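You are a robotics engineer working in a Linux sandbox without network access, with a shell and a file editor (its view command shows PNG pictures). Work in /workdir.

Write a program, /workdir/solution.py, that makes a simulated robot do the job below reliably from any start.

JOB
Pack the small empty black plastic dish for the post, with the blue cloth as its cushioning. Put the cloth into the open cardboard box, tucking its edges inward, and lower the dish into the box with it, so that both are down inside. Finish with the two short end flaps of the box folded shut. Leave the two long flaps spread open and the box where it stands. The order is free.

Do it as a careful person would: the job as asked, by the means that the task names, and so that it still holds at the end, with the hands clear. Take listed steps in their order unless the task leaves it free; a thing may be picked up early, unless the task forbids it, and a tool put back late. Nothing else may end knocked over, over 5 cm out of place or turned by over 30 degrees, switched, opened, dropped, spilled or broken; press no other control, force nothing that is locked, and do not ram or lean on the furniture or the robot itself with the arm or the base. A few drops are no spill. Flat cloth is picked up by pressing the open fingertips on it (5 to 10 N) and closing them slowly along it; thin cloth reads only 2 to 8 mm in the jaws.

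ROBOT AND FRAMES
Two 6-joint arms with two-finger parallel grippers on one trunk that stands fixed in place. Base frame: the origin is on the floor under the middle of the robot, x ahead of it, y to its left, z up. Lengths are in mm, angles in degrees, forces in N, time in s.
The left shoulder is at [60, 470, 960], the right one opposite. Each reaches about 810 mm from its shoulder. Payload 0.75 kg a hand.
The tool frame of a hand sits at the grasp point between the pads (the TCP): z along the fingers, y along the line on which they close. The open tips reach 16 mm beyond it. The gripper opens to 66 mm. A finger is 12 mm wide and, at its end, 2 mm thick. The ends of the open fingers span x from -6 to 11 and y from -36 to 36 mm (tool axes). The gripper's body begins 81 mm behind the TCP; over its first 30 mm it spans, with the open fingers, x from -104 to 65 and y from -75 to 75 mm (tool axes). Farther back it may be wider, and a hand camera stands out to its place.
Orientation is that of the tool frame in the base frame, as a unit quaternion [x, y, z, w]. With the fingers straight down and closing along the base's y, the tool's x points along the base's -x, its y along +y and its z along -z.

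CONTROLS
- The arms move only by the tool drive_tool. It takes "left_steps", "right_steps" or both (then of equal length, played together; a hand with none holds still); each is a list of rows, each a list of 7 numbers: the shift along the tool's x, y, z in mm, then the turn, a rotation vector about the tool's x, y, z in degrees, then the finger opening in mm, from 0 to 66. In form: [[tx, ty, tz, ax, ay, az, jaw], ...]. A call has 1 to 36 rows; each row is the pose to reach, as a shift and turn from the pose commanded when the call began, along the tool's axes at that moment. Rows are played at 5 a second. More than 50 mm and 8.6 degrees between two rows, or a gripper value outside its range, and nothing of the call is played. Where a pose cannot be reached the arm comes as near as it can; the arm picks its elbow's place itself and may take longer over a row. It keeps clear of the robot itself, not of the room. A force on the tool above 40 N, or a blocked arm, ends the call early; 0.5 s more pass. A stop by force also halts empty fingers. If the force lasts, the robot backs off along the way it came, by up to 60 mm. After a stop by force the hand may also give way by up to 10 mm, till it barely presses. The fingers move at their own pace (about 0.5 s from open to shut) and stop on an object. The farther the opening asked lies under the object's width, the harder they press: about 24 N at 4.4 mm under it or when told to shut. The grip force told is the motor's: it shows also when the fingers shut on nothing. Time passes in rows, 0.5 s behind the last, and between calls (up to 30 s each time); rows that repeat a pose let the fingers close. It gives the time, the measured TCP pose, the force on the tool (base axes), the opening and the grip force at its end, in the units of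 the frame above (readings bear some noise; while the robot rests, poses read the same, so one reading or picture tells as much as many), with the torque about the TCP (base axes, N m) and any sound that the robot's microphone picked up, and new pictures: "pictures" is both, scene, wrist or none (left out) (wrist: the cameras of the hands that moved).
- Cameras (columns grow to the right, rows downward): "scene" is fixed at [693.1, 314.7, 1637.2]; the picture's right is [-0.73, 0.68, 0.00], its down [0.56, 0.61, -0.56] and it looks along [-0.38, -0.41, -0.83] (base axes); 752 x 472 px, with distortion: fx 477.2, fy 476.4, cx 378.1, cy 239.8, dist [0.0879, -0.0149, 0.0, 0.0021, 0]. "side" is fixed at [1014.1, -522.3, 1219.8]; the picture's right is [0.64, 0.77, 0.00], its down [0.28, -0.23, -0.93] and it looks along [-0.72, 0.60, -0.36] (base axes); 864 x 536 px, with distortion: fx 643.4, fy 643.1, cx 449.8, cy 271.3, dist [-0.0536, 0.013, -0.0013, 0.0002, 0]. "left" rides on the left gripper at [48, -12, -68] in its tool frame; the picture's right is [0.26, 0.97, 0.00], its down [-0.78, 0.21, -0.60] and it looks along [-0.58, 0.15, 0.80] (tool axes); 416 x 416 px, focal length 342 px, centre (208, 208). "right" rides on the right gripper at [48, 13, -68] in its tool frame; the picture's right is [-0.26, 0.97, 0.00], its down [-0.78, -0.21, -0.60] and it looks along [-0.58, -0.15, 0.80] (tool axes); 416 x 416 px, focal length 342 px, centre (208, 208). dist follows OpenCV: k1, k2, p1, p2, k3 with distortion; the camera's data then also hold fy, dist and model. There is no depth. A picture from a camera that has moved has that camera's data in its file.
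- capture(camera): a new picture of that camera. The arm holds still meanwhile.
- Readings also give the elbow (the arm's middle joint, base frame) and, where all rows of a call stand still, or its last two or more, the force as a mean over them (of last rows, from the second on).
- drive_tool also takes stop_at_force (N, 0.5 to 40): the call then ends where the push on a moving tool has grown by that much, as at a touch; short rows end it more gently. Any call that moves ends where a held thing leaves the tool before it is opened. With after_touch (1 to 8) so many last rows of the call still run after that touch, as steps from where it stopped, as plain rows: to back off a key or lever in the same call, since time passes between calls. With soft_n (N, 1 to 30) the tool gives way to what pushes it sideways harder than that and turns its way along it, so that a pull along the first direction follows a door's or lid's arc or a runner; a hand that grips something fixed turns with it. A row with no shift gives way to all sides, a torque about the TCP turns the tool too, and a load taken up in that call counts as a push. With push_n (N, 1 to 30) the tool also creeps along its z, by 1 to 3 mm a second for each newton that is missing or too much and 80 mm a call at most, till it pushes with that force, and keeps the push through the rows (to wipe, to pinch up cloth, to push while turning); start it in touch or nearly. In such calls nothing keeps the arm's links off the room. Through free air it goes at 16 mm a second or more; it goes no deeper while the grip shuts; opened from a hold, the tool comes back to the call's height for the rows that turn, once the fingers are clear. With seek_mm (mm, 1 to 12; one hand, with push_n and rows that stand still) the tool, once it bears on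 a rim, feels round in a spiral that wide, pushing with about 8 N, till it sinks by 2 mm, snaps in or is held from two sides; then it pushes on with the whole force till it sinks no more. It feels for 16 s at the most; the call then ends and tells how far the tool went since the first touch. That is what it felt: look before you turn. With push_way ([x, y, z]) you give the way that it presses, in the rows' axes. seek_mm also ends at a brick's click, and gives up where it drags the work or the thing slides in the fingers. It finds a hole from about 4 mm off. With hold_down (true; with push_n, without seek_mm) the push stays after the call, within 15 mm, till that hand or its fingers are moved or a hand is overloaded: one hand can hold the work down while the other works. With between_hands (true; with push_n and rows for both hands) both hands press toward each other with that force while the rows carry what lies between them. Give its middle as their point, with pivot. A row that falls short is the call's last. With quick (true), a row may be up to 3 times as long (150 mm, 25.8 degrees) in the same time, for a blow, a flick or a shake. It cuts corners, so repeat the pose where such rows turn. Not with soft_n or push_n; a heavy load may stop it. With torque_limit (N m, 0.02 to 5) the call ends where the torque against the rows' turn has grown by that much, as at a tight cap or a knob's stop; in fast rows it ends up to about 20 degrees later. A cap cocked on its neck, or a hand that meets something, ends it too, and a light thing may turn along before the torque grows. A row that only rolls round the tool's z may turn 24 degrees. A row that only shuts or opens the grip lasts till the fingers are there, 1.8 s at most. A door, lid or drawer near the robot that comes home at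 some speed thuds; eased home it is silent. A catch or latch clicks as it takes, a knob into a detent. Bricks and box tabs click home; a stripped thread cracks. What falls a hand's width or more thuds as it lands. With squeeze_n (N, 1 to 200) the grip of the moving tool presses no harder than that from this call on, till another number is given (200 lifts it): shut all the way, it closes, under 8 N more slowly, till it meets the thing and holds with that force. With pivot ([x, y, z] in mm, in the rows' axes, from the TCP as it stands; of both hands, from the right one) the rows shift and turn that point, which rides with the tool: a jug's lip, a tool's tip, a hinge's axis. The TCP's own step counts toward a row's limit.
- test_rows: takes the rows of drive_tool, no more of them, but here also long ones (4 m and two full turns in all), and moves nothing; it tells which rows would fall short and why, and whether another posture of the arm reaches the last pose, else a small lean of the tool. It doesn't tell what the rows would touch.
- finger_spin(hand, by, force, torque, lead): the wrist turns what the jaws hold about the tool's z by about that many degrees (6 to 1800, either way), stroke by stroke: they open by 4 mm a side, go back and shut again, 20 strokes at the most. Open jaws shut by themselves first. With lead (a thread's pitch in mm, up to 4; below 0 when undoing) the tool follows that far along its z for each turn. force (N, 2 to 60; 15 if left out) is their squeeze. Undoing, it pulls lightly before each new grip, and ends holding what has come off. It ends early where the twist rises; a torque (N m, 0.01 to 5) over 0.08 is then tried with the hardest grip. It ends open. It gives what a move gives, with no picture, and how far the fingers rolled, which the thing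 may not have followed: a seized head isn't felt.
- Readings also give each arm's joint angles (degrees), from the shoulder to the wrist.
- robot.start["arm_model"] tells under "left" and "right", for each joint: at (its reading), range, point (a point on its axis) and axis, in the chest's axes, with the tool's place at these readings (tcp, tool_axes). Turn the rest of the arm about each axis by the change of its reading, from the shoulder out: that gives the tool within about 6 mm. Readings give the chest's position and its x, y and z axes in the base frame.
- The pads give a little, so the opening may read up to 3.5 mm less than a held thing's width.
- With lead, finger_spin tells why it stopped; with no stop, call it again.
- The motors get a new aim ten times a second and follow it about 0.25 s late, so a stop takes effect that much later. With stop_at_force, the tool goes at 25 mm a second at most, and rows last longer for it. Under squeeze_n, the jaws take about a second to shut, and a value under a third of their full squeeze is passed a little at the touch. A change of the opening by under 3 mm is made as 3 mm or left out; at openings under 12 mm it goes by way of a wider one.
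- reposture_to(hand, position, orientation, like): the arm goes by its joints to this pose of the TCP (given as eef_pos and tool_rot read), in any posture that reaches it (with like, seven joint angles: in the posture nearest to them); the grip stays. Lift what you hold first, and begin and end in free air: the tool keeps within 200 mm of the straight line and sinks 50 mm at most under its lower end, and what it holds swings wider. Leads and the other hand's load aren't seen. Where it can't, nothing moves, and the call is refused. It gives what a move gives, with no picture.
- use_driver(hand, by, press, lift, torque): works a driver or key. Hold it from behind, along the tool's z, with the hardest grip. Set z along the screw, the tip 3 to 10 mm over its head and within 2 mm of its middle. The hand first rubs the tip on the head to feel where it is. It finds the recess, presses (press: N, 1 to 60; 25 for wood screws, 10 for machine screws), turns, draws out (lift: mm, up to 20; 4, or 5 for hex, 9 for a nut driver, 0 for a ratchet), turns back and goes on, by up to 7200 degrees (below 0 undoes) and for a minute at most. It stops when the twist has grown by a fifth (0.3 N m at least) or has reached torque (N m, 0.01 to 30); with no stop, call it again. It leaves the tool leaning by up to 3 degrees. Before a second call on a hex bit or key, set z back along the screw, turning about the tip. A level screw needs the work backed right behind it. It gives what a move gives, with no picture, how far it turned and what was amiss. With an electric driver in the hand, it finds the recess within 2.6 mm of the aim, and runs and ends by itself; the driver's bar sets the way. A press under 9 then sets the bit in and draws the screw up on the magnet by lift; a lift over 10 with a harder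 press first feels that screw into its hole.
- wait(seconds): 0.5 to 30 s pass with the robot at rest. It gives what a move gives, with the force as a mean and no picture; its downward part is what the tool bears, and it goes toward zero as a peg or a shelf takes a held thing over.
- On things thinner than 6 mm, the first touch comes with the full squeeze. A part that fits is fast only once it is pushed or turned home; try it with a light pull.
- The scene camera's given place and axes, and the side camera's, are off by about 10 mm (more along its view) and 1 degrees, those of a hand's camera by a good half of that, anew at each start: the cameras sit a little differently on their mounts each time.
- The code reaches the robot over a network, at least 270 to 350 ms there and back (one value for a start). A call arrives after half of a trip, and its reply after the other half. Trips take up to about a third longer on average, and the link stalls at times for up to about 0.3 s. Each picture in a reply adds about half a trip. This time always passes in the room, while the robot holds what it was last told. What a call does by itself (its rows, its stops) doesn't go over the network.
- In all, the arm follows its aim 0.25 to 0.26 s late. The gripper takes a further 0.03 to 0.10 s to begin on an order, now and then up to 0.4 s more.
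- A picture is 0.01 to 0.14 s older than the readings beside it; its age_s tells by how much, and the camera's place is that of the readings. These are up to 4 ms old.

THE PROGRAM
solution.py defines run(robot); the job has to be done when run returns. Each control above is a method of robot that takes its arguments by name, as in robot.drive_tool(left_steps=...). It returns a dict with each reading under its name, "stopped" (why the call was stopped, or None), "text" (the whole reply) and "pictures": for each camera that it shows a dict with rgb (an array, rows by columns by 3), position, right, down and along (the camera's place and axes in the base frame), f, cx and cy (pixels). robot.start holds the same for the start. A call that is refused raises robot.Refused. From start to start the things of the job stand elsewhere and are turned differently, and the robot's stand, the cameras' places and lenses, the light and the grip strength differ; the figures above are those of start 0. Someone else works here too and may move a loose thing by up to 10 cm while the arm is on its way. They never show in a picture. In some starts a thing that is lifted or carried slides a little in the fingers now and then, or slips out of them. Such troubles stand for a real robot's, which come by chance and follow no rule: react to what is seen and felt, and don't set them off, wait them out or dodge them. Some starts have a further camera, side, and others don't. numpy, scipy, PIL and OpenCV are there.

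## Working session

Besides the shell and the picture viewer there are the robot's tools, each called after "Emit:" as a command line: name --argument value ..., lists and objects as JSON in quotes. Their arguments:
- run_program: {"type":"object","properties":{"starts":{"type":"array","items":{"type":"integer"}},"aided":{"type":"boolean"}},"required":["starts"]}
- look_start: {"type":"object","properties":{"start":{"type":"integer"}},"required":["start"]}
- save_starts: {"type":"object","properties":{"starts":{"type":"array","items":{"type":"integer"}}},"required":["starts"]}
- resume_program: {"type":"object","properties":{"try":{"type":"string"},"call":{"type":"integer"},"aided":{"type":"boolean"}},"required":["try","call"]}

Start 0 reads:
t: 0.0
left_eef_pos: [271.6, 102.0, 1058.6]
left_tool_rot: [0.0, 1.0, 0.005, -0.003]
left_force: [-0.4, 0.2, -0.6]
left_torque: [0.03, -0.01, -0.02]
left_opening: 66.0
left_grasp_force: 0.1
left_joint angles: [60.1, 13.4, 0.0, 72.7, 0.0, 94.5, 60.0]
left_elbow: [124.1, 358.9, 1237.9]
right_eef_pos: [296.8, -193.8, 1104.6]
right_tool_rot: [-0.001, 1.0, -0.004, -0.004]
right_force: [0.5, 0.4, -0.4]
right_torque: [0.01, 0.03, 0.01]
right_opening: 66.0
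right_grasp_force: 0.1
right_joint angles: [49.4, 1.9, 0.0, 79.1, 0.1, 99.6, 49.3]
right_elbow: [104.8, -416.9, 1258.0]
chest position: [-0.2, -0.1, 959.9]
chest axes: [[1.0, 0.0002, 0.0], [-0.0002, 1.0, 0.0], [0.0, 0.0, 1.0]]
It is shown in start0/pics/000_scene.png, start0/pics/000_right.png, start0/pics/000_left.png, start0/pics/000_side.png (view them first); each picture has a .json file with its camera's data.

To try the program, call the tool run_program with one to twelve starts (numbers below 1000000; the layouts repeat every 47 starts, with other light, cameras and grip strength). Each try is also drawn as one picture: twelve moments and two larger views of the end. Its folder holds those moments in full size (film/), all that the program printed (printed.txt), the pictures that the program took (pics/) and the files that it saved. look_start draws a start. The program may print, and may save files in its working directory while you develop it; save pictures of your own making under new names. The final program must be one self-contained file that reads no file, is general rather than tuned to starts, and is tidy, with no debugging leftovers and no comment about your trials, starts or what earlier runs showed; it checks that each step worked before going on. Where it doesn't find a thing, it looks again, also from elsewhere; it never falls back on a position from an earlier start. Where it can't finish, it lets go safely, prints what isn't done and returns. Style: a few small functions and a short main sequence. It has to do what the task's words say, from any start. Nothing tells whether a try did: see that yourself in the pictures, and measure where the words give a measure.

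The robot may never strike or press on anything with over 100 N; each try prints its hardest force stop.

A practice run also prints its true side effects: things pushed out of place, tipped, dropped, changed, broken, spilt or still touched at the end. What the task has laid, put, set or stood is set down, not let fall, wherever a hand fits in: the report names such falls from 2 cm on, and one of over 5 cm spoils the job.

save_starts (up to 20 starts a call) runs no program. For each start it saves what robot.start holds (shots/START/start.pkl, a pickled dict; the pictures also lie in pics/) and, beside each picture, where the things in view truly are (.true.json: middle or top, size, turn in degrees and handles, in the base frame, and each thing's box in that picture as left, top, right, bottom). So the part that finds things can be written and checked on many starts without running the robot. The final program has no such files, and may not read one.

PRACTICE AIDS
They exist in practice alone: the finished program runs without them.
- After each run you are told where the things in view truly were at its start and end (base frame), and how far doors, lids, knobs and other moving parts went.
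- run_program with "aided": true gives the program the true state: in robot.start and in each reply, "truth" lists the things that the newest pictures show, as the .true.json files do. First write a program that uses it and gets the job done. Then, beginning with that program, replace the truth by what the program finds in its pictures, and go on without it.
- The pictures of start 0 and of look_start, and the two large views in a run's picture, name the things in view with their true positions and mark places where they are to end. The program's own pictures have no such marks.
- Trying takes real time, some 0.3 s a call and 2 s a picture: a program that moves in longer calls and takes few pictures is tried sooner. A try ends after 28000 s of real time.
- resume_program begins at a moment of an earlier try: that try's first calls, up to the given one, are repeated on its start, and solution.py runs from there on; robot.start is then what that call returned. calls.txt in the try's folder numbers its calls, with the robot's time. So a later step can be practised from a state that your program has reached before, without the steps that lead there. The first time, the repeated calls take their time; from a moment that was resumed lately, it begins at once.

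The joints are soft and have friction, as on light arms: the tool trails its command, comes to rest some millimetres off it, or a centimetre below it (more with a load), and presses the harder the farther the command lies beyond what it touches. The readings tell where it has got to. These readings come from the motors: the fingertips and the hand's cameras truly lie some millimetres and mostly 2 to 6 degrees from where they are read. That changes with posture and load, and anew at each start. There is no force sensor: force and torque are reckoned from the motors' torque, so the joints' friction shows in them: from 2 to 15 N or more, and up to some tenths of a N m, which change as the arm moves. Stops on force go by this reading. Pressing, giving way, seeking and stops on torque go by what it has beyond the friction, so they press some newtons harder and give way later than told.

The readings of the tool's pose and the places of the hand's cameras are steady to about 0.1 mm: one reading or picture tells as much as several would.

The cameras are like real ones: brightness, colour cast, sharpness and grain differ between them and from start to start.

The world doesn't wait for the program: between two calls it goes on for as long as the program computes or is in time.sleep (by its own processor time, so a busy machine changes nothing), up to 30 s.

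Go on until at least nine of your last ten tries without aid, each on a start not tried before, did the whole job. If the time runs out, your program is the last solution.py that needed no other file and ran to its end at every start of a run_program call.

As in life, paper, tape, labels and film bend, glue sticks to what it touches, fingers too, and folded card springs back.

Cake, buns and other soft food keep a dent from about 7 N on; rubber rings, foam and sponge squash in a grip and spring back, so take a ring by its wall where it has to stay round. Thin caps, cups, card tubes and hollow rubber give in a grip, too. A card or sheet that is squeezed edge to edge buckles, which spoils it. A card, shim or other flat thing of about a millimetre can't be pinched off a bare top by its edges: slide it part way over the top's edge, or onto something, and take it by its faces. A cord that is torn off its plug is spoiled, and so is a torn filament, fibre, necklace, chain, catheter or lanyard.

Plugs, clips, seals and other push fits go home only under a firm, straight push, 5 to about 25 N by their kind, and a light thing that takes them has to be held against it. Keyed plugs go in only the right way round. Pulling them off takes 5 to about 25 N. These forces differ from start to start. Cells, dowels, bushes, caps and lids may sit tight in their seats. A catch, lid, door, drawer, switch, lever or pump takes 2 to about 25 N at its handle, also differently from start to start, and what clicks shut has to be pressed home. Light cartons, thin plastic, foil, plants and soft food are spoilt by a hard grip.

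```bash
cd /workdir; ls -laR . | head -50; cat start0/pics/*.json; nproc; free -g; python3 -c "import cv2, scipy, numpy; print(cv2.__version__, scipy.__version__, numpy.__version__)"
```

```text
.:
total 16
drwxr-xr-x  4 agent agent 4096 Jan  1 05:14 .
drwxr-xr-x 22 root  root  4096 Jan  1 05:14 ..
drwxr-xr-x  2 agent agent 4096 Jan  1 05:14 pics
drwxr-xr-x  3 agent agent 4096 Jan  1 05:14 start0

./pics:
total 8
drwxr-xr-x 2 agent agent 4096 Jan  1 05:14 .
drwxr-xr-x 4 agent agent 4096 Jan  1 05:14 ..

./start0:
total 12
drwxr-xr-x 3 agent agent 4096 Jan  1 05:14 .
drwxr-xr-x 4 agent agent 4096 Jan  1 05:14 ..
drwxr-xr-x 2 agent agent 4096 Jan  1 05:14 pics

./start0/pics:
total 1476
drwxr-xr-x 2 agent agent   4096 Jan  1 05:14 .
drwxr-xr-x 3 agent agent   4096 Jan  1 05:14 ..
-rw-r--r-- 1 agent agent    194 Jan  1  1970 000_left.json
-rw-r--r-- 1 agent agent 209286 Jan  1  1970 000_left.png
-rw-r--r-- 1 agent agent    199 Jan  1  1970 000_right.json
-rw-r--r-- 1 agent agent 207801 Jan  1  1970 000_right.png
-rw-r--r-- 1 agent agent    270 Jan  1  1970 000_scene.json
-rw-r--r-- 1 agent agent 531013 Jan  1  1970 000_scene.png
-rw-r--r-- 1 agent agent    272 Jan  1  1970 000_side.json
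-rw-r--r-- 1 agent agent 528722 Jan  1  1970 000_side.png
{"position": [224.5, 88.8, 1124.5], "right": [-0.2572, 0.9664, 0.0109], "down": [0.7777, 0.2003, 0.5959], "along": [0.5736, 0.1617, -0.803], "f": 341.9, "cx": 208.0, "cy": 208.0, "age_s": 0.108}{"position": [250.3, -181.7, 1171.8], "right": [0.2527, 0.9675, -0.0099], "down": [0.7808, -0.1979, 0.5926], "along": [0.5714, -0.1575, -0.8054], "f": 341.9, "cx": 208.0, "cy": 208.0, "age_s": 0.125}{"position": [693.1, 314.7, 1637.2], "right": [-0.7338, 0.6794, 0.0], "down": [0.5641, 0.6092, -0.5573], "along": [-0.3787, -0.409, -0.8303], "f": 477.2, "cx": 378.1, "cy": 239.8, "fy": 476.4, "dist": [0.0879, -0.0149, 0.0, 0.0021, 0], "model": "radial", "age_s": 0.135}{"position": [1014.1, -522.3, 1219.8], "right": [0.6398, 0.7686, 0.0], "down": [0.2763, -0.23, -0.9332], "along": [-0.7172, 0.597, -0.3595], "f": 643.4, "cx": 449.8, "cy": 271.3, "fy": 643.1, "dist": [-0.0536, 0.013, -0.0013, 0.0002, 0], "model": "radial", "age_s": 0.139}2
               total        used        free      shared  buff/cache   available
Mem:               3           0           3           0           0           3
Swap:              0           0           0
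4.12.0 1.16.1 2.3.5
```

View /workdir/start0/pics/000_scene.png

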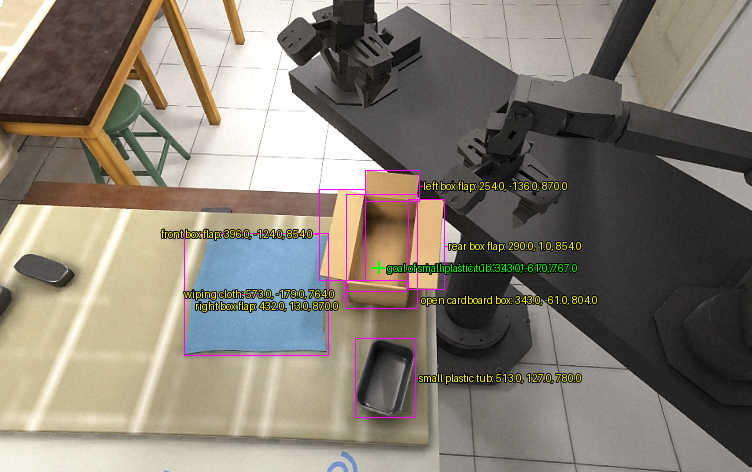

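View /workdir/start0/pics/000_side.png

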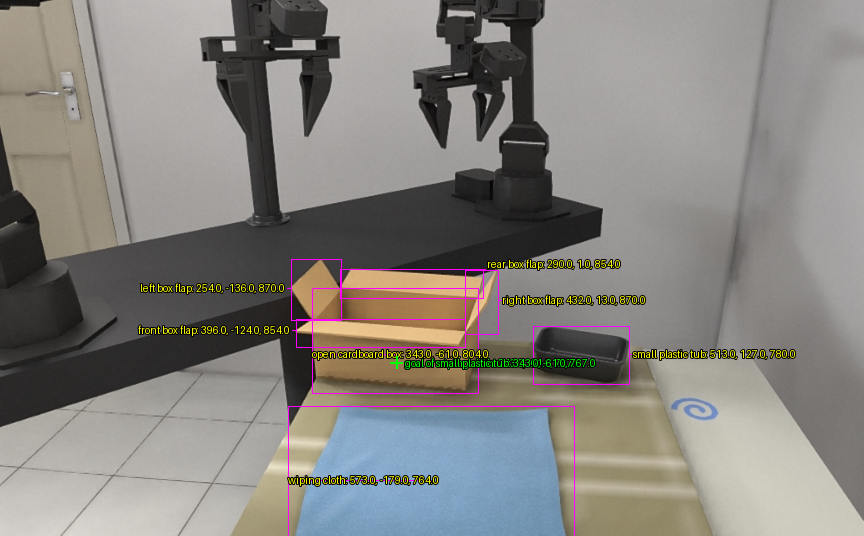

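View /workdir/start0/pics/000_left.png

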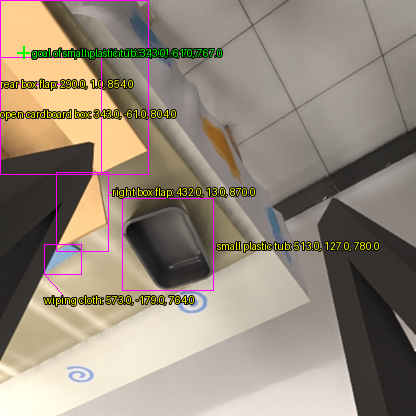

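View /workdir/start0/pics/000_right.png

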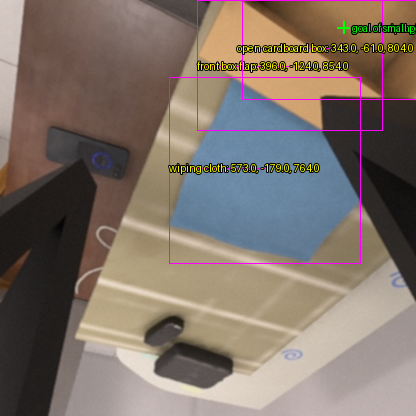

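Emit:
save_starts --starts '[0,1,2,3,4,5,6,7,8,9,10,11,12,13,14,15,16,17,18,19]'

```text
shots/0: start.pkl, pics/000_scene.true.json, pics/000_right.true.json, pics/000_left.true.json, pics/000_side.true.json
shots/1: start.pkl, pics/000_scene.true.json, pics/000_right.true.json, pics/000_left.true.json, pics/000_side.true.json
shots/2: start.pkl, pics/000_scene.true.json, pics/000_right.true.json, pics/000_left.true.json, pics/000_side.true.json
shots/3: start.pkl, pics/000_scene.true.json, pics/000_right.true.json, pics/000_left.true.json, pics/000_side.true.json
shots/4: start.pkl, pics/000_scene.true.json, pics/000_right.true.json, pics/000_left.true.json, pics/000_side.true.json
shots/5: start.pkl, pics/000_scene.true.json, pics/000_right.true.json, pics/000_left.true.json, pics/000_side.true.json
shots/6: start.pkl, pics/000_scene.true.json, pics/000_right.true.json, pics/000_left.true.json, pics/000_side.true.json
shots/7: start.pkl, pics/000_scene.true.json, pics/000_right.true.json, pics/000_left.true.json, pics/000_side.true.json
shots/8: start.pkl, pics/000_scene.true.json, pics/000_right.true.json, pics/000_left.true.json, pics/000_side.true.json
shots/9: start.pkl, pics/000_scene.true.json, pics/000_right.true.json, pics/000_left.true.json, pics/000_side.true.json
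shots/10: start.pkl, pics/000_scene.true.json, pics/000_right.true.json, pics/000_left.true.json, pics/000_side.true.json
shots/11: start.pkl, pics/000_scene.true.json, pics/000_right.true.json, pics/000_left.true.json, pics/000_side.true.json
shots/12: start.pkl, pics/000_scene.true.json, pics/000_right.true.json, pics/000_left.true.json, pics/000_side.true.json
shots/13: start.pkl, pics/000_scene.true.json, pics/000_right.true.json, pics/000_left.true.json, pics/000_side.true.json
shots/14: start.pkl, pics/000_scene.true.json, pics/000_right.true.json, pics/000_left.true.json, pics/000_side.true.json
shots/15: start.pkl, pics/000_scene.true.json, pics/000_right.true.json, pics/000_left.true.json, pics/000_side.true.json
shots/16: start.pkl, pics/000_scene.true.json, pics/000_right.true.json, pics/000_left.true.json, pics/000_side.true.json
shots/17: start.pkl, pics/000_scene.true.json, pics/000_right.true.json, pics/000_left.true.json, pics/000_side.true.json
shots/18: start.pkl, pics/000_scene.true.json, pics/000_right.true.json, pics/000_left.true.json, pics/000_side.true.json
shots/19: start.pkl, pics/000_scene.true.json, pics/000_right.true.json, pics/000_left.true.json, pics/000_side.true.json
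```

```bash
cd /workdir; ls shots/0 shots/0/pics; cat shots/0/pics/000_scene.true.json; echo; python3 -c "
import pickle
s=pickle.load(open('shots/0/start.pkl','rb'))
for k,v in s.items():
    if k=='pictures':
        for c,p in v.items(): print(c,{a:(b.shape if hasattr(b,'shape') and a=='rgb' else b) for a,b in p.items()})
    else: print(k,v)
"
```

```text
shots/0:
pics
start.pkl

shots/0/pics:
000_left.json
000_left.png
000_left.true.json
000_right.json
000_right.png
000_right.true.json
000_scene.json
000_scene.png
000_scene.true.json
000_side.json
000_side.png
000_side.true.json
{"time_s": 0.0, "things": [{"name": "wiping cloth", "centre": [573.0, -179.0, 764.0], "corners": [[585.0, -360.0, 764.0], [755.0, -163.0, 765.0], [558.0, 12.0, 764.0], [388.0, -185.0, 765.0]], "top_z": 766.0, "own_corners": [[558.0, 12.0, 764.0], [388.0, -185.0, 765.0], [585.0, -360.0, 764.0], [755.0, -163.0, 765.0]], "lies_open": 1.0, "box": [184, 233, 328, 355]}, {"name": "box", "top": [343.0, -61.0, 767.0], "size": [202.0, 110.0], "yaw": 40.0}, {"name": "small plastic tub", "centre": [513.0, 127.0, 780.0], "size": [78.0, 122.0, 38.0], "yaw": -59.0, "tilt": 0, "foot_top_z": [761.0, 799.0], "box": [355, 338, 415, 417]}, {"name": "left box flap", "centre": [254.0, -136.0, 870.0], "handles": [[247.0, -142.0, 886.0]], "moves": "turns", "axis": [-0.64, 0.76, 0.0], "pivot": [266.0, -127.0, 847.0], "now": -30.0, "shut_open": [90.0, -12.0], "box": [365, 170, 419, 201]}, {"name": "right box flap", "centre": [432.0, 13.0, 870.0], "handles": [[439.0, 19.0, 886.0]], "moves": "turns", "axis": [0.64, -0.76, 0.0], "pivot": [420.0, 4.0, 847.0], "now": -30.0, "shut_open": [90.0, -12.0], "box": [345, 280, 406, 291]}, {"name": "rear box flap", "centre": [290.0, 1.0, 854.0], "handles": [[278.0, 16.0, 857.0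]], "moves": "turns", "axis": [0.76, 0.64, 0.0], "pivot": [308.0, -19.0, 850.0], "now": -80.0, "shut_open": [90.0, -12.0], "box": [408, 199, 444, 289]}, {"name": "front box flap", "centre": [396.0, -124.0, 854.0], "handles": [[408.0, -139.0, 857.0]], "moves": "turns", "axis": [-0.76, -0.64, 0.0], "pivot": [378.0, -104.0, 850.0], "now": -80.0, "shut_open": [90.0, -12.0], "box": [319, 189, 365, 280]}, {"name": "open cardboard box", "centre": [343.0, -61.0, 804.0], "size": [208.0, 116.0, 86.0], "yaw": 40.0, "tilt": 0, "foot_top_z": [761.0, 847.0], "box": [346, 194, 417, 308]}]}
stopped None
text t: 0.0
left_eef_pos: [271.6, 102.0, 1058.6]
left_tool_rot: [0.0, 1.0, 0.005, -0.003]
left_force: [-0.4, 0.2, -0.6]
left_torque: [0.03, -0.01, -0.02]
left_opening: 66.0
left_grasp_force: 0.1
left_joint angles: [60.1, 13.4, 0.0, 72.7, 0.0, 94.5, 60.0]
left_elbow: [124.1, 358.9, 1237.9]
right_eef_pos: [296.8, -193.8, 1104.6]
right_tool_rot: [-0.001, 1.0, -0.004, -0.004]
right_force: [0.5, 0.4, -0.4]
right_torque: [0.01, 0.03, 0.01]
right_opening: 66.0
right_grasp_force: 0.1
right_joint angles: [49.4, 1.9, 0.0, 79.1, 0.1, 99.6, 49.3]
right_elbow: [104.8, -416.9, 1258.0]
chest position: [-0.2, -0.1, 959.9]
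chest axes: [[1.0, 0.0002, 0.0], [-0.0002, 1.0, 0.0], [0.0, 0.0, 1.0]]
t 0.0
left_eef_pos [271.6, 102.0, 1058.6]
left_tool_rot [0.0, 1.0, 0.005, -0.003]
left_force [-0.4, 0.2, -0.6]
left_torque [0.03, -0.01, -0.02]
left_opening 66.0
left_grasp_force 0.1
left_joint angles [60.1, 13.4, 0.0, 72.7, 0.0, 94.5, 60.0]
left_elbow [124.1, 358.9, 1237.9]
right_eef_pos [296.8, -193.8, 1104.6]
right_tool_rot [-0.001, 1.0, -0.004, -0.004]
right_force [0.5, 0.4, -0.4]
right_torque [0.01, 0.03, 0.01]
right_opening 66.0
right_grasp_force 0.1
right_joint angles [49.4, 1.9, 0.0, 79.1, 0.1, 99.6, 49.3]
right_elbow [104.8, -416.9, 1258.0]
chest position [-0.2, -0.1, 959.9]
chest axes [[1.0, 0.0002, 0.0], [-0.0002, 1.0, 0.0], [0.0, 0.0, 1.0]]
scene {'position': array([ 693.1,  314.7, 1637.2]), 'right': array([-0.7338,  0.6794,  0.    ]), 'down': array([ 0.5641,  0.6092, -0.5573]), 'along': array([-0.3787, -0.409 , -0.8303]), 'f': 477.2, 'cx': 378.1, 'cy': 239.8, 'fy': 476.4, 'dist': array([ 0.0879, -0.0149,  0.    ,  0.0021,  0.    ]), 'model': 'radial', 'age_s': 0.135, 'rgb': (472, 752, 3)}
right {'position': array([ 250.3, -181.7, 1171.8]), 'right': array([ 0.2527,  0.9675, -0.0099]), 'down': array([ 0.7808, -0.1979,  0.5926]), 'along': array([ 0.5714, -0.1575, -0.8054]), 'f': 341.9, 'cx': 208.0, 'cy': 208.0, 'age_s': 0.125, 'rgb': (416, 416, 3)}
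left {'position': array([ 224.5,   88.8, 1124.5]), 'right': array([-0.2572,  0.9664,  0.0109]), 'down': array([0.7777, 0.2003, 0.5959]), 'along': array([ 0.5736,  0.1617, -0.803 ]), 'f': 341.9, 'cx': 208.0, 'cy': 208.0, 'age_s': 0.108, 'rgb': (416, 416, 3)}
side {'position': array([1014.1, -522.3, 1219.8]), 'right': array([0.6398, 0.7686, 0.    ]), 'down': array([ 0.2763, -0.23  , -0.9332]), 'along': array([-0.7172,  0.597 , -0.3595]), 'f': 643.4, 'cx': 449.8, 'cy': 271.3, 'fy': 643.1, 'dist': array([-0.0536,  0.013 , -0.0013,  0.0002,  0.    ]), 'model': 'radial', 'age_s': 0.139, 'rgb': (536, 864, 3)}
arm_model {'left': {'at': [60.09, 13.44, 0.0, 72.68, -0.02, 94.55, 60.0], 'range': [[-175.0, 175.0], [-104.0, 70.0], [0.0, 0.0], [2.0, 178.0], [-175.0, 175.0], [-105.0, 126.0], [-175.0, 175.0]], 'point': [[60.0, 470.0, -48.0], [60.0, 470.0, 0.0], [60.0, 470.0, 0.0], [123.6, 359.4, 278.0], [223.1, 186.4, 291.5], [272.9, 99.9, 298.2], [272.3, 101.0, 193.5]], 'axis': [[0.0, 0.0, -1.0], [0.8668, 0.4986, 0.0], [0.0, 0.0, 0.0], [0.8668, 0.4986, 0.0], [-0.4975, 0.8648, -0.0677], [0.8668, 0.4986, 0.0004], [0.0055, -0.0103, 0.9999]], 'slides': [False, False, False, False, False, False, False], 'tcp': [271.9, 102.0, 98.5], 'tool_axes': [[-1.0, 0.0007, 0.0047], [0.0007, 0.9999, 0.0103], [-0.0047, 0.0103, -0.9999]]}, 'right': {'at': [49.37, 1.95, 0.0, 79.09, 0.09, 99.65, 49.26], 'range': [[-175.0, 175.0], [-104.0, 70.0], [0.0, 0.0], [2.0, 178.0], [-175.0, 175.0], [-105.0, 126.0], [-175.0, 175.0]], 'point': [[60.0, -470.0, -48.1], [60.0, -470.0, 0.0], [60.0, -470.0, 0.0], [105.4, -417.1, 297.8], [234.0, -267.2, 329.0], [298.4, -192.2, 344.5], [297.4, -193.1, 239.8]], 'axis': [[0.0, 0.0, 1.0], [-0.7589, 0.6512, 0.0], [0.0, 0.0, 0.0], [-0.7589, 0.6512, 0.0], [0.6432, 0.7497, 0.1557], [-0.7591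, 0.651, 0.0015], [-0.009, -0.0082, -0.9999]], 'slides': [False, False, False, False, False, False, False], 'tcp': [296.6, -193.8, 144.8], 'tool_axes': [[-1.0, -0.0013, 0.0082], [-0.0013, 1.0, -0.0082], [-0.0082, -0.0082, -0.9999]]}}
```

Emit:
save_starts --starts '[20,21,22,23,24,25,26,27,28,29,30,31,32,33,34,35,36,37,38,39]'

```text
shots/20: start.pkl, pics/000_scene.true.json, pics/000_right.true.json, pics/000_left.true.json, pics/000_side.true.json
shots/21: start.pkl, pics/000_scene.true.json, pics/000_right.true.json, pics/000_left.true.json, pics/000_side.true.json
shots/22: start.pkl, pics/000_scene.true.json, pics/000_right.true.json, pics/000_left.true.json, pics/000_side.true.json
shots/23: start.pkl, pics/000_scene.true.json, pics/000_right.true.json, pics/000_left.true.json, pics/000_side.true.json
shots/24: start.pkl, pics/000_scene.true.json, pics/000_right.true.json, pics/000_left.true.json, pics/000_side.true.json
shots/25: start.pkl, pics/000_scene.true.json, pics/000_right.true.json, pics/000_left.true.json, pics/000_side.true.json
shots/26: start.pkl, pics/000_scene.true.json, pics/000_right.true.json, pics/000_left.true.json, pics/000_side.true.json
shots/27: start.pkl, pics/000_scene.true.json, pics/000_right.true.json, pics/000_left.true.json, pics/000_side.true.json
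shots/28: start.pkl, pics/000_scene.true.json, pics/000_right.true.json, pics/000_left.true.json, pics/000_side.true.json
shots/29: start.pkl, pics/000_scene.true.json, pics/000_right.true.json, pics/000_left.true.json, pics/000_side.true.json
shots/30: start.pkl, pics/000_scene.true.json, pics/000_right.true.json, pics/000_left.true.json, pics/000_side.true.json
shots/31: start.pkl, pics/000_scene.true.json, pics/000_right.true.json, pics/000_left.true.json, pics/000_side.true.json
shots/32: start.pkl, pics/000_scene.true.json, pics/000_right.true.json, pics/000_left.true.json, pics/000_side.true.json
shots/33: start.pkl, pics/000_scene.true.json, pics/000_right.true.json, pics/000_left.true.json, pics/000_side.true.json
shots/34: start.pkl, pics/000_scene.true.json, pics/000_right.true.json, pics/000_left.true.json, pics/000_side.true.json
shots/35: start.pkl, pics/000_scene.true.json, pics/000_right.true.json, pics/000_left.true.json, pics/000_side.true.json
shots/36: start.pkl, pics/000_scene.true.json, pics/000_right.true.json, pics/000_left.true.json, pics/000_side.true.json
shots/37: start.pkl, pics/000_scene.true.json, pics/000_right.true.json, pics/000_left.true.json, pics/000_side.true.json
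shots/38: start.pkl, pics/000_scene.true.json, pics/000_right.true.json, pics/000_left.true.json, pics/000_side.true.json
shots/39: start.pkl, pics/000_scene.true.json, pics/000_right.true.json, pics/000_left.true.json, pics/000_side.true.json
```

Emit:
save_starts --starts '[40,41,42,43,44,45,46,47,48,49,50,51,52,53,54,55,56,57,58,59]'

```text
shots/40: start.pkl, pics/000_scene.true.json, pics/000_right.true.json, pics/000_left.true.json, pics/000_side.true.json
shots/41: start.pkl, pics/000_scene.true.json, pics/000_right.true.json, pics/000_left.true.json, pics/000_side.true.json
shots/42: start.pkl, pics/000_scene.true.json, pics/000_right.true.json, pics/000_left.true.json, pics/000_side.true.json
shots/43: start.pkl, pics/000_scene.true.json, pics/000_right.true.json, pics/000_left.true.json, pics/000_side.true.json
shots/44: start.pkl, pics/000_scene.true.json, pics/000_right.true.json, pics/000_left.true.json, pics/000_side.true.json
shots/45: start.pkl, pics/000_scene.true.json, pics/000_right.true.json, pics/000_left.true.json, pics/000_side.true.json
shots/46: start.pkl, pics/000_scene.true.json, pics/000_right.true.json, pics/000_left.true.json, pics/000_side.true.json
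shots/47: start.pkl, pics/000_scene.true.json, pics/000_right.true.json, pics/000_left.true.json, pics/000_side.true.json
shots/48: start.pkl, pics/000_scene.true.json, pics/000_right.true.json, pics/000_left.true.json, pics/000_side.true.json
shots/49: start.pkl, pics/000_scene.true.json, pics/000_right.true.json, pics/000_left.true.json, pics/000_side.true.json
shots/50: start.pkl, pics/000_scene.true.json, pics/000_right.true.json, pics/000_left.true.json, pics/000_side.true.json
shots/51: start.pkl, pics/000_scene.true.json, pics/000_right.true.json, pics/000_left.true.json, pics/000_side.true.json
shots/52: start.pkl, pics/000_scene.true.json, pics/000_right.true.json, pics/000_left.true.json, pics/000_side.true.json
shots/53: start.pkl, pics/000_scene.true.json, pics/000_right.true.json, pics/000_left.true.json, pics/000_side.true.json
shots/54: start.pkl, pics/000_scene.true.json, pics/000_right.true.json, pics/000_left.true.json, pics/000_side.true.json
shots/55: start.pkl, pics/000_scene.true.json, pics/000_right.true.json, pics/000_left.true.json, pics/000_side.true.json
shots/56: start.pkl, pics/000_scene.true.json, pics/000_right.true.json, pics/000_left.true.json, pics/000_side.true.json
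shots/57: start.pkl, pics/000_scene.true.json, pics/000_right.true.json, pics/000_left.true.json, pics/000_side.true.json
shots/58: start.pkl, pics/000_scene.true.json, pics/000_right.true.json, pics/000_left.true.json, pics/000_side.true.json
shots/59: start.pkl, pics/000_scene.true.json, pics/000_right.true.json, pics/000_left.true.json, pics/000_side.true.json
```

```bash
cd /workdir; mkdir -p dev; cat > dev/tab.py <<'E'
import json,pickle,glob,os,numpy as np
for s in sorted(int(x) for x in os.listdir('shots')):
    T={}
    for c in ['left','right','side','scene']:
        f=f'shots/{s}/pics/000_{c}.true.json'
        if os.path.exists(f):
            for t in json.load(open(f))['things']: T[t['name']]=t
    st=pickle.load(open(f'shots/{s}/start.pkl','rb'))
    b=T['open cardboard box'];c=T['wiping cloth'];d=T['small plastic tub']
    cc=np.array(c['own_corners']);e=cc[1]-cc[0];e2=cc[2]-cc[1]
    fl=[T[n+' box flap']['now'] for n in('left','right','rear','front')]
    print(s,'box',b['centre'],b['size'],b['yaw'],'| cloth',c['centre'],int(np.linalg.norm(e)),int(np.linalg.norm(e2)),int(np.degrees(np.arctan2(e[1],e[0]))),'| tub',d['centre'],d['size'],d['yaw'],fl,'side' in st['pictures'], [n for n in T if n not in ('wiping cloth','box','small plastic tub','open cardboard box') and 'flap' not in n])
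E
python3 dev/tab.py | sed 's/\.0//g'
```

```text
0 box [343, -61, 804] [208, 116, 86] 40 | cloth [573, -179, 764] 260 263 -130 | tub [513, 127, 780] [78, 122, 38] -59 [-30, -30, -80, -80] True []
1 box [372, -2, 804] [208, 116, 86] -90 | cloth [632, -21, 764] 260 262 -85 | tub [392, 185, 780] [78, 122, 38] -5 [-30, -30, -80, -80] True []
2 box [401, -8, 804] [208, 116, 86] -127 | cloth [608, -144, 764] 259 262 -130 | tub [540, 141, 780] [78, 122, 38] 73 [-30, -30, -80, -80] True []
3 box [419, -45, 804] [208, 116, 86] -41 | cloth [573, -250, 764] 260 262 -130 | tub [569, 49, 780] [78, 122, 38] 25 [-30, -30, -80, -80] True []
4 box [386, -85, 804] [208, 116, 86] -161 | cloth [573, -250, 764] 260 262 -130 | tub [542, 96, 780] [78, 122, 38] -29 [-30, -30, -80, -80] True []
5 box [367, -60, 804] [208, 116, 86] 35 | cloth [573, -179, 764] 260 262 -130 | tub [548, 111, 780] [78, 122, 38] 171 [-30, -30, -80, -80] True []
6 box [418, -53, 804] [208, 116, 86] -159 | cloth [608, -214, 764] 259 262 -130 | tub [624, 67, 780] [78, 122, 38] 83 [-30, -30, -80, -80] True []
7 box [389, -35, 804] [208, 116, 86] -135 | cloth [573, -179, 764] 260 262 -130 | tub [499, 139, 780] [78, 122, 38] -23 [-30, -30, -80, -80] True []
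8 box [355, -30, 804] [208, 116, 86] 51 | cloth [573, -179, 764] 260 262 -130 | tub [493, 91, 780] [78, 122, 38] -126 [-30, -30, -80, -80] True []
9 box [394, -64, 804] [208, 116, 86] 16 | cloth [608, -214, 764] 259 262 -130 | tub [623, 91, 780] [78, 122, 38] -105 [-30, -30, -80, -80] True []
10 box [379, 3, 804] [208, 116, 86] 45 | cloth [573, -179, 764] 260 262 -130 | tub [542, 115, 780] [78, 122, 38] -103 [-30, -30, -80, -80] True []
11 box [375, -23, 804] [208, 116, 86] -131 | cloth [573, -179, 764] 260 262 -130 | tub [500, 153, 780] [78, 122, 38] 150 [-30, -30, -80, -80] True []
12 box [421, 74, 804] [208, 116, 86] 105 | cloth [682, 128, 764] 260 262 -85 | tub [530, 338, 780] [78, 122, 38] -1 [-30, -30, -80, -80] True []
13 box [419, -31, 804] [208, 116, 86] -152 | cloth [608, -214, 764] 259 262 -130 | tub [595, 116, 780] [78, 122, 38] 133 [-30, -30, -80, -80] True []
14 box [474, 41, 804] [208, 116, 86] 62 | cloth [732, 78, 764] 260 262 -85 | tub [573, 284, 780] [78, 122, 38] -101 [-30, -30, -80, -80] True []
15 box [429, -88, 804] [208, 116, 86] -123 | cloth [644, -250, 764] 260 262 -130 | tub [610, 83, 780] [78, 122, 38] -178 [-30, -30, -80, -80] True []
16 box [422, -12, 804] [208, 116, 86] 44 | cloth [573, -179, 764] 260 262 -130 | tub [614, 69, 780] [78, 122, 38] 47 [-30, -30, -80, -80] True []
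17 box [382, -42, 804] [208, 116, 86] -122 | cloth [573, -179, 764] 260 263 -130 | tub [586, 152, 780] [78, 122, 38] -136 [-30, -30, -80, -80] True []
18 box [342, -87, 804] [208, 116, 86] -131 | cloth [573, -179, 764] 260 262 -130 | tub [478, 54, 780] [78, 122, 38] 74 [-30, -30, -80, -80] True []
19 box [345, -69, 804] [208, 116, 86] 26 | cloth [573, -179, 764] 260 262 -130 | tub [552, 110, 780] [78, 122, 38] 13 [-30, -30, -80, -80] True []
20 box [337, -60, 804] [208, 116, 86] -121 | cloth [573, -179, 764] 260 263 -130 | tub [600, 103, 780] [78, 122, 38] -178 [-30, -30, -80, -80] True []
21 box [331, -136, 804] [208, 116, 86] 75 | cloth [573, -250, 764] 260 262 -130 | tub [524, 35, 780] [78, 122, 38] 84 [-30, -30, -80, -80] True []
22 box [419, -8, 804] [208, 116, 86] 43 | cloth [644, -179, 764] 260 262 -130 | tub [544, 111, 780] [78, 122, 38] -132 [-30, -30, -80, -80] True []
23 box [351, -116, 804] [208, 116, 86] 76 | cloth [573, -250, 764] 260 262 -130 | tub [519, 96, 780] [78, 122, 38] -32 [-30, -30, -80, -80] True []
24 box [472, 23, 804] [208, 116, 86] 87 | cloth [682, 129, 764] 260 262 -85 | tub [583, 354, 780] [78, 122, 38] -73 [-30, -30, -80, -80] True []
25 box [367, -42, 804] [208, 116, 86] 33 | cloth [608, -144, 764] 259 262 -130 | tub [580, 192, 780] [78, 122, 38] -101 [-30, -30, -80, -80] True []
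26 box [374, -111, 804] [208, 116, 86] -150 | cloth [608, -214, 764] 259 262 -130 | tub [561, 58, 780] [78, 122, 38] -39 [-30, -30, -80, -80] True []
27 box [410, -49, 804] [208, 116, 86] 137 | cloth [608, -214, 764] 259 262 -130 | tub [539, 48, 780] [78, 122, 38] 51 [-30, -30, -80, -80] True []
28 box [331, -153, 804] [208, 116, 86] 61 | cloth [573, -250, 764] 260 262 -130 | tub [508, 43, 780] [78, 122, 38] 47 [-30, -30, -80, -80] True []
29 box [419, -13, 804] [208, 116, 86] 41 | cloth [608, -144, 764] 259 262 -130 | tub [585, 140, 780] [78, 122, 38] -24 [-30, -30, -80, -80] True []
30 box [395, -6, 804] [208, 116, 86] -137 | cloth [573, -179, 764] 260 262 -130 | tub [505, 160, 780] [78, 122, 38] 149 [-30, -30, -80, -80] True []
31 box [424, -49, 804] [208, 116, 86] -118 | cloth [608, -214, 764] 259 262 -130 | tub [577, 57, 780] [78, 122, 38] -143 [-30, -30, -80, -80] True []
32 box [376, -144, 804] [208, 116, 86] 35 | cloth [573, -320, 764] 260 262 -130 | tub [620, -66, 780] [78, 122, 38] 8 [-30, -30, -80, -80] True []
33 box [356, -15, 804] [208, 116, 86] 41 | cloth [608, -144, 764] 259 262 -130 | tub [564, 199, 780] [78, 122, 38] 137 [-30, -30, -80, -80] True []
34 box [331, -64, 804] [208, 116, 86] 25 | cloth [573, -179, 764] 260 262 -130 | tub [620, 76, 780] [78, 122, 38] -33 [-30, -30, -80, -80] True []
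35 box [429, -21, 804] [208, 116, 86] 47 | cloth [608, -214, 764] 259 262 -130 | tub [544, 118, 780] [78, 122, 38] 61 [-30, -30, -80, -80] True []
36 box [396, -52, 804] [208, 116, 86] -141 | cloth [573, -179, 764] 260 262 -130 | tub [518, 95, 780] [78, 122, 38] 131 [-30, -30, -80, -80] True []
37 box [451, -13, 804] [208, 116, 86] 72 | cloth [644, -179, 764] 260 263 -130 | tub [581, 141, 780] [78, 122, 38] -51 [-30, -30, -80, -80] True []
38 box [423, 75, 804] [208, 116, 86] -113 | cloth [682, 128, 764] 260 262 -85 | tub [577, 350, 780] [78, 122, 38] -6 [-30, -30, -80, -80] True []
39 box [359, -91, 804] [208, 116, 86] -151 | cloth [573, -250, 764] 260 262 -130 | tub [508, 70, 780] [78, 122, 38] 57 [-30, -30, -80, -80] True []
40 box [340, -115, 804] [208, 116, 86] 18 | cloth [573, -250, 764] 260 262 -130 | tub [523, 83, 780] [78, 122, 38] -166 [-30, -30, -80, -80] True []
41 box [330, 263, 804] [208, 116, 86] -123 | cloth [582, 329, 764] 260 262 -85 | tub [348, 542, 780] [78, 122, 38] 3 [-30, -30, -80, -80] True []
42 box [417, -38, 804] [208, 116, 86] 18 | cloth [608, -214, 764] 259 262 -130 | tub [598, 118, 780] [78, 122, 38] -115 [-30, -30, -80, -80] True []
43 box [471, -41, 804] [208, 116, 86] 45 | cloth [644, -179, 764] 260 263 -130 | tub [562, 145, 780] [78, 122, 38] -135 [-30, -30, -80, -80] True []
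44 box [342, -94, 804] [208, 116, 86] -122 | cloth [573, -250, 764] 260 262 -130 | tub [587, 30, 780] [78, 122, 38] 37 [-30, -30, -80, -80] True []
45 box [329, 175, 804] [208, 116, 86] -62 | cloth [582, 229, 764] 260 262 -85 | tub [471, 444, 780] [78, 122, 38] 118 [-30, -30, -80, -80] True []
46 box [375, -5, 804] [208, 116, 86] -130 | cloth [573, -179, 764] 260 262 -130 | tub [518, 129, 780] [78, 122, 38] -16 [-30, -30, -80, -80] True []
47 box [343, -62, 804] [208, 116, 86] 40 | cloth [573, -179, 764] 260 262 -130 | tub [513, 127, 780] [78, 122, 38] -59 [-30, -30, -80, -80] True []
48 box [372, -2, 804] [208, 116, 86] -90 | cloth [632, -22, 764] 260 262 -85 | tub [392, 185, 780] [78, 122, 38] -5 [-30, -30, -80, -80] True []
49 box [401, -8, 804] [208, 116, 86] -127 | cloth [608, -144, 764] 259 262 -130 | tub [540, 141, 780] [78, 122, 38] 73 [-30, -30, -80, -80] True []
50 box [419, -45, 804] [208, 116, 86] -41 | cloth [573, -250, 764] 260 262 -130 | tub [569, 49, 780] [78, 122, 38] 25 [-30, -30, -80, -80] True []
51 box [386, -85, 804] [208, 116, 86] -161 | cloth [573, -250, 764] 260 262 -130 | tub [542, 96, 780] [78, 122, 38] -29 [-30, -30, -80, -80] True []
52 box [367, -60, 804] [208, 116, 86] 35 | cloth [573, -179, 764] 260 262 -130 | tub [548, 111, 780] [78, 122, 38] 171 [-30, -30, -80, -80] True []
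53 box [418, -53, 804] [208, 116, 86] -159 | cloth [608, -214, 764] 259 262 -130 | tub [624, 67, 780] [78, 122, 38] 83 [-30, -30, -80, -80] True []
54 box [389, -35, 804] [208, 116, 86] -135 | cloth [573, -179, 764] 260 262 -130 | tub [499, 139, 780] [78, 122, 38] -23 [-30, -30, -80, -80] True []
55 box [355, -30, 804] [208, 116, 86] 51 | cloth [573, -179, 764] 260 262 -130 | tub [493, 91, 780] [78, 122, 38] -126 [-30, -30, -80, -80] True []
56 box [394, -64, 804] [208, 116, 86] 16 | cloth [608, -214, 764] 259 262 -130 | tub [623, 91, 780] [78, 122, 38] -105 [-30, -30, -80, -80] True []
57 box [379, 3, 804] [208, 116, 86] 45 | cloth [573, -179, 764] 260 262 -130 | tub [542, 115, 780] [78, 122, 38] -103 [-30, -30, -80, -80] True []
58 box [375, -23, 804] [208, 116, 86] -131 | cloth [573, -179, 764] 260 262 -130 | tub [500, 153, 780] [78, 122, 38] 150 [-30, -30, -80, -80] True []
59 box [421, 74, 804] [208, 116, 86] 105 | cloth [682, 128, 764] 260 262 -85 | tub [530, 338, 780] [78, 122, 38] -1 [-30, -30, -80, -80] True []
```

```bash
cd /workdir; cat > dev/mont.py <<'E'
import sys,cv2,numpy as np
def mont(files,out,cols=3,w=None,labels=None):
    ims=[cv2.imread(f) if isinstance(f,str) else f for f in files]
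    if w is None: w=ims[0].shape[1]
    ims=[cv2.resize(i,(w,int(i.shape[0]*w/i.shape[1])),interpolation=cv2.INTER_AREA) for i in ims]
    h=max(i.shape[0] for i in ims)
    rows=(len(ims)+cols-1)//cols
    M=np.zeros((rows*h,cols*w,3),np.uint8)
    for k,i in enumerate(ims):
        i=i.copy()
        t=labels[k] if labels else (files[k][-28:] if isinstance(files[k],str) else str(k))
        cv2.putText(i,str(t),(3,14),0,0.45,(0,0,255),1)
        M[(k//cols)*h:(k//cols)*h+i.shape[0],(k%cols)*w:(k%cols+1)*w]=i
    cv2.imwrite(out,M)
if __name__=='__main__':
    mont(sys.argv[4:],sys.argv[1],int(sys.argv[2]),int(sys.argv[3]))
E
python3 dev/mont.py dev/m1.png 4 480 $(for s in 1 2 3 4 6 9 12 14 16 21 24 27 32 38 41 45; do echo shots/$s/pics/000_scene.png; done)
python3 dev/mont.py dev/m2.png 4 480 $(for s in 1 2 3 4 6 9 12 14 16 21 24 27 32 38 41 45; do echo shots/$s/pics/000_side.png; done)
python3 - <<'E'
import pickle,numpy as np
np.set_printoptions(precision=2,suppress=True,linewidth=200)
for s in list(range(0,60,3))+[41,47]:
    st=pickle.load(open(f'shots/{s}/start.pkl','rb'))
    p=st['pictures']['scene'];q=st['pictures']['side']
    print(s,p['position'],p['along'],p['f'],p['rgb'].shape[:2],'|',q['position'],q['along'],q['f'],q['rgb'].shape[:2],st['left_eef_pos'],st['right_eef_pos'],st['chest position'], st['pictures']['left']['f'],st['pictures']['left']['rgb'].shape)
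E
```

```text
0 [ 693.1  314.7 1637.2] [-0.38 -0.41 -0.83] 477.2 (472, 752) | [1014.1 -522.3 1219.8] [-0.72  0.6  -0.36] 643.4 (536, 864) [271.6, 102.0, 1058.6] [296.8, -193.8, 1104.6] [-0.2, -0.1, 959.9] 341.9 (416, 416, 3)
3 [ 928.9  143.4 1554.2] [-0.6  -0.26 -0.75] 619.2 (472, 752) | [ 570.5 -773.  1117.3] [-0.26  0.93 -0.26] 583.9 (536, 864) [283.8, 61.4, 1092.9] [296.5, -194.0, 1107.7] [0.2, -0.1, 960.0] 341.9 (416, 416, 3)
6 [ 996.2  -32.8 1549.5] [-0.7   0.02 -0.71] 551.9 (472, 752) | [1118.9 -444.7 1103.8] [-0.81  0.54 -0.23] 633.0 (536, 864) [284.0, 61.9, 1090.5] [303.7, -183.5, 1126.3] [-0.2, 0.0, 960.0] 341.9 (416, 416, 3)
9 [1073.2   74.  1498.2] [-0.76 -0.13 -0.64] 549.7 (472, 752) | [ 256.6  739.3 1265. ] [ 0.1  -0.91 -0.41] 701.7 (536, 864) [269.8, 108.0, 1073.8] [295.3, -195.9, 1133.1] [-0.1, -0.0, 960.1] 341.9 (416, 416, 3)
12 [ 995.4  406.  1443.5] [-0.71 -0.32 -0.63] 504.0 (472, 752) | [-210.6  496.5 1276.3] [ 0.76 -0.52 -0.39] 701.7 (536, 864) [315.9, 275.1, 1160.6] [349.9, -55.7, 1032.1] [-0.2, -0.0, 960.1] 341.9 (416, 416, 3)
15 [ 955.1  -57.7 1588.3] [-0.64  0.04 -0.77] 518.1 (472, 752) | [  641.9 -1157.2  1174.6] [-0.22  0.95 -0.21] 701.7 (536, 864) [279.4, 78.2, 1059.8] [355.1, -220.6, 1033.7] [0.0, 0.1, 960.1] 341.9 (416, 416, 3)
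18 [ 968.6 -233.5 1399. ] [-0.76  0.23 -0.61] 492.1 (472, 752) | [ 560.2  634.1 1166. ] [-0.29 -0.9  -0.31] 616.1 (536, 864) [346.9, 72.3, 1031.2] [349.7, -229.5, 1076.4] [-0.0, 0.2, 960.1] 341.9 (416, 416, 3)
21 [ 944.3 -238.  1468.1] [-0.71  0.2  -0.67] 483.6 (472, 752) | [ 616.5 -821.9 1098.1] [-0.39  0.89 -0.22] 616.1 (536, 864) [352.5, 36.2, 1031.3] [315.8, -275.0, 1129.3] [0.1, 0.0, 959.8] 341.9 (416, 416, 3)
24 [ 864.5  433.5 1603.1] [-0.49 -0.37 -0.79] 483.3 (472, 752) | [ 598.6 -617.1 1246.4] [-0.28  0.87 -0.41] 648.3 (536, 864) [410.1, 301.8, 1063.2] [345.1, -78.5, 1031.1] [0.0, 0.0, 960.1] 341.9 (416, 416, 3)
27 [ 976.7 -143.2 1489.9] [-0.7   0.15 -0.7 ] 497.2 (472, 752) | [ 504.1  708.9 1118.6] [-0.2  -0.96 -0.22] 685.8 (536, 864) [335.8, 113.1, 1031.7] [264.6, -118.7, 1073.7] [-0.0, -0.1, 960.1] 341.9 (416, 416, 3)
30 [1152.  -168.1 1816.3] [-0.64  0.17 -0.74] 630.1 (472, 752) | [1179.3 -148.9 1103.8] [-0.95  0.24 -0.22] 655.1 (536, 864) [273.1, 97.5, 1061.3] [316.3, -158.6, 1076.5] [0.1, 0.1, 960.1] 341.9 (416, 416, 3)
33 [ 678.1  643.9 1934. ] [-0.25 -0.49 -0.83] 630.1 (472, 752) | [1501.5 -219.2 1431.9] [-0.88  0.23 -0.42] 701.7 (536, 864) [313.6, 165.7, 1085.2] [319.5, -152.7, 1067.6] [0.1, -0.0, 959.9] 341.9 (416, 416, 3)
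36 [ 905.4 -112.4 1543.4] [-0.65  0.13 -0.75] 515.4 (472, 752) | [1262.6 -675.5 1299.5] [-0.74  0.58 -0.33] 701.7 (536, 864) [337.1, 109.3, 1032.7] [315.3, -161.9, 1112.6] [0.0, 0.1, 959.9] 341.9 (416, 416, 3)
39 [ 993.2 -402.7 1359.4] [-0.72  0.42 -0.55] 512.3 (472, 752) | [ 427.9 -797.5 1265.4] [-0.13  0.89 -0.43] 632.8 (536, 864) [349.8, 57.4, 1031.7] [400.1, -253.9, 1033.6] [0.0, -0.0, 960.0] 341.9 (416, 416, 3)
42 [1241.6    8.2 1830.3] [-0.7  -0.01 -0.71] 630.1 (472, 752) | [ 828.6 -733.2 1194.2] [-0.51  0.79 -0.33] 637.2 (536, 864) [266.5, 114.9, 1083.9] [312.9, -166.5, 1065.7] [-0.1, -0.0, 959.9] 341.9 (416, 416, 3)
45 [ 864.   292.5 1711.1] [-0.49 -0.27 -0.83] 528.4 (472, 752) | [1166.6 -321.5 1263. ] [-0.9   0.29 -0.34] 642.6 (536, 864) [280.6, 436.2, 1065.0] [396.2, -469.3, 1037.0] [-0.1, 0.0, 960.0] 341.9 (416, 416, 3)
48 [ 874.2   -0.6 1558.5] [-0.62  0.04 -0.78] 466.5 (472, 752) | [1017.1 -819.3 1267.5] [-0.59  0.75 -0.3 ] 701.7 (536, 864) [328.2, 134.7, 1033.0] [322.2, -147.6, 1033.4] [-0.1, -0.2, 959.9] 341.9 (416, 416, 3)
51 [ 930.    99.4 1565.9] [-0.64 -0.21 -0.74] 542.0 (472, 752) | [1078.8 -482.8 1114.9] [-0.79  0.56 -0.24] 627.4 (536, 864) [349.8, 59.2, 1031.9] [292.9, -198.9, 1107.2] [0.1, -0.2, 960.0] 341.9 (416, 416, 3)
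54 [ 975.2  -61.4 1503.6] [-0.71  0.13 -0.69] 525.5 (472, 752) | [ 484.4  691.2 1217.3] [-0.18 -0.9  -0.39] 579.7 (536, 864) [332.7, 120.3, 1032.6] [329.1, -129.9, 1033.1] [-0.1, -0.1, 960.1] 341.9 (416, 416, 3)
57 [ 924.7 -134.5 1578.8] [-0.63  0.2  -0.75] 521.4 (472, 752) | [ 615.6 -780.5 1230.2] [-0.36  0.86 -0.37] 655.4 (536, 864) [327.7, 133.6, 1032.3] [317.2, -158.4, 1032.8] [0.2, -0.1, 960.1] 341.9 (416, 416, 3)
41 [1202.   160.9 1712.4] [-0.73  0.1  -0.68] 630.1 (472, 752) | [1045.2  546.  1259.3] [-0.87 -0.26 -0.43] 607.0 (536, 864) [330.6, 385.9, 1125.8] [289.8, 3.8, 1031.4] [-0.0, -0.1, 960.1] 341.9 (416, 416, 3)
47 [1026.4 -868.3 1527.3] [-0.56  0.66 -0.51] 630.1 (472, 752) | [1159.  -182.2 1202.1] [-0.91  0.26 -0.34] 645.8 (536, 864) [338.5, 105.8, 1032.4] [262.7, -122.8, 1074.4] [0.1, -0.0, 960.0] 341.9 (416, 416, 3)
```

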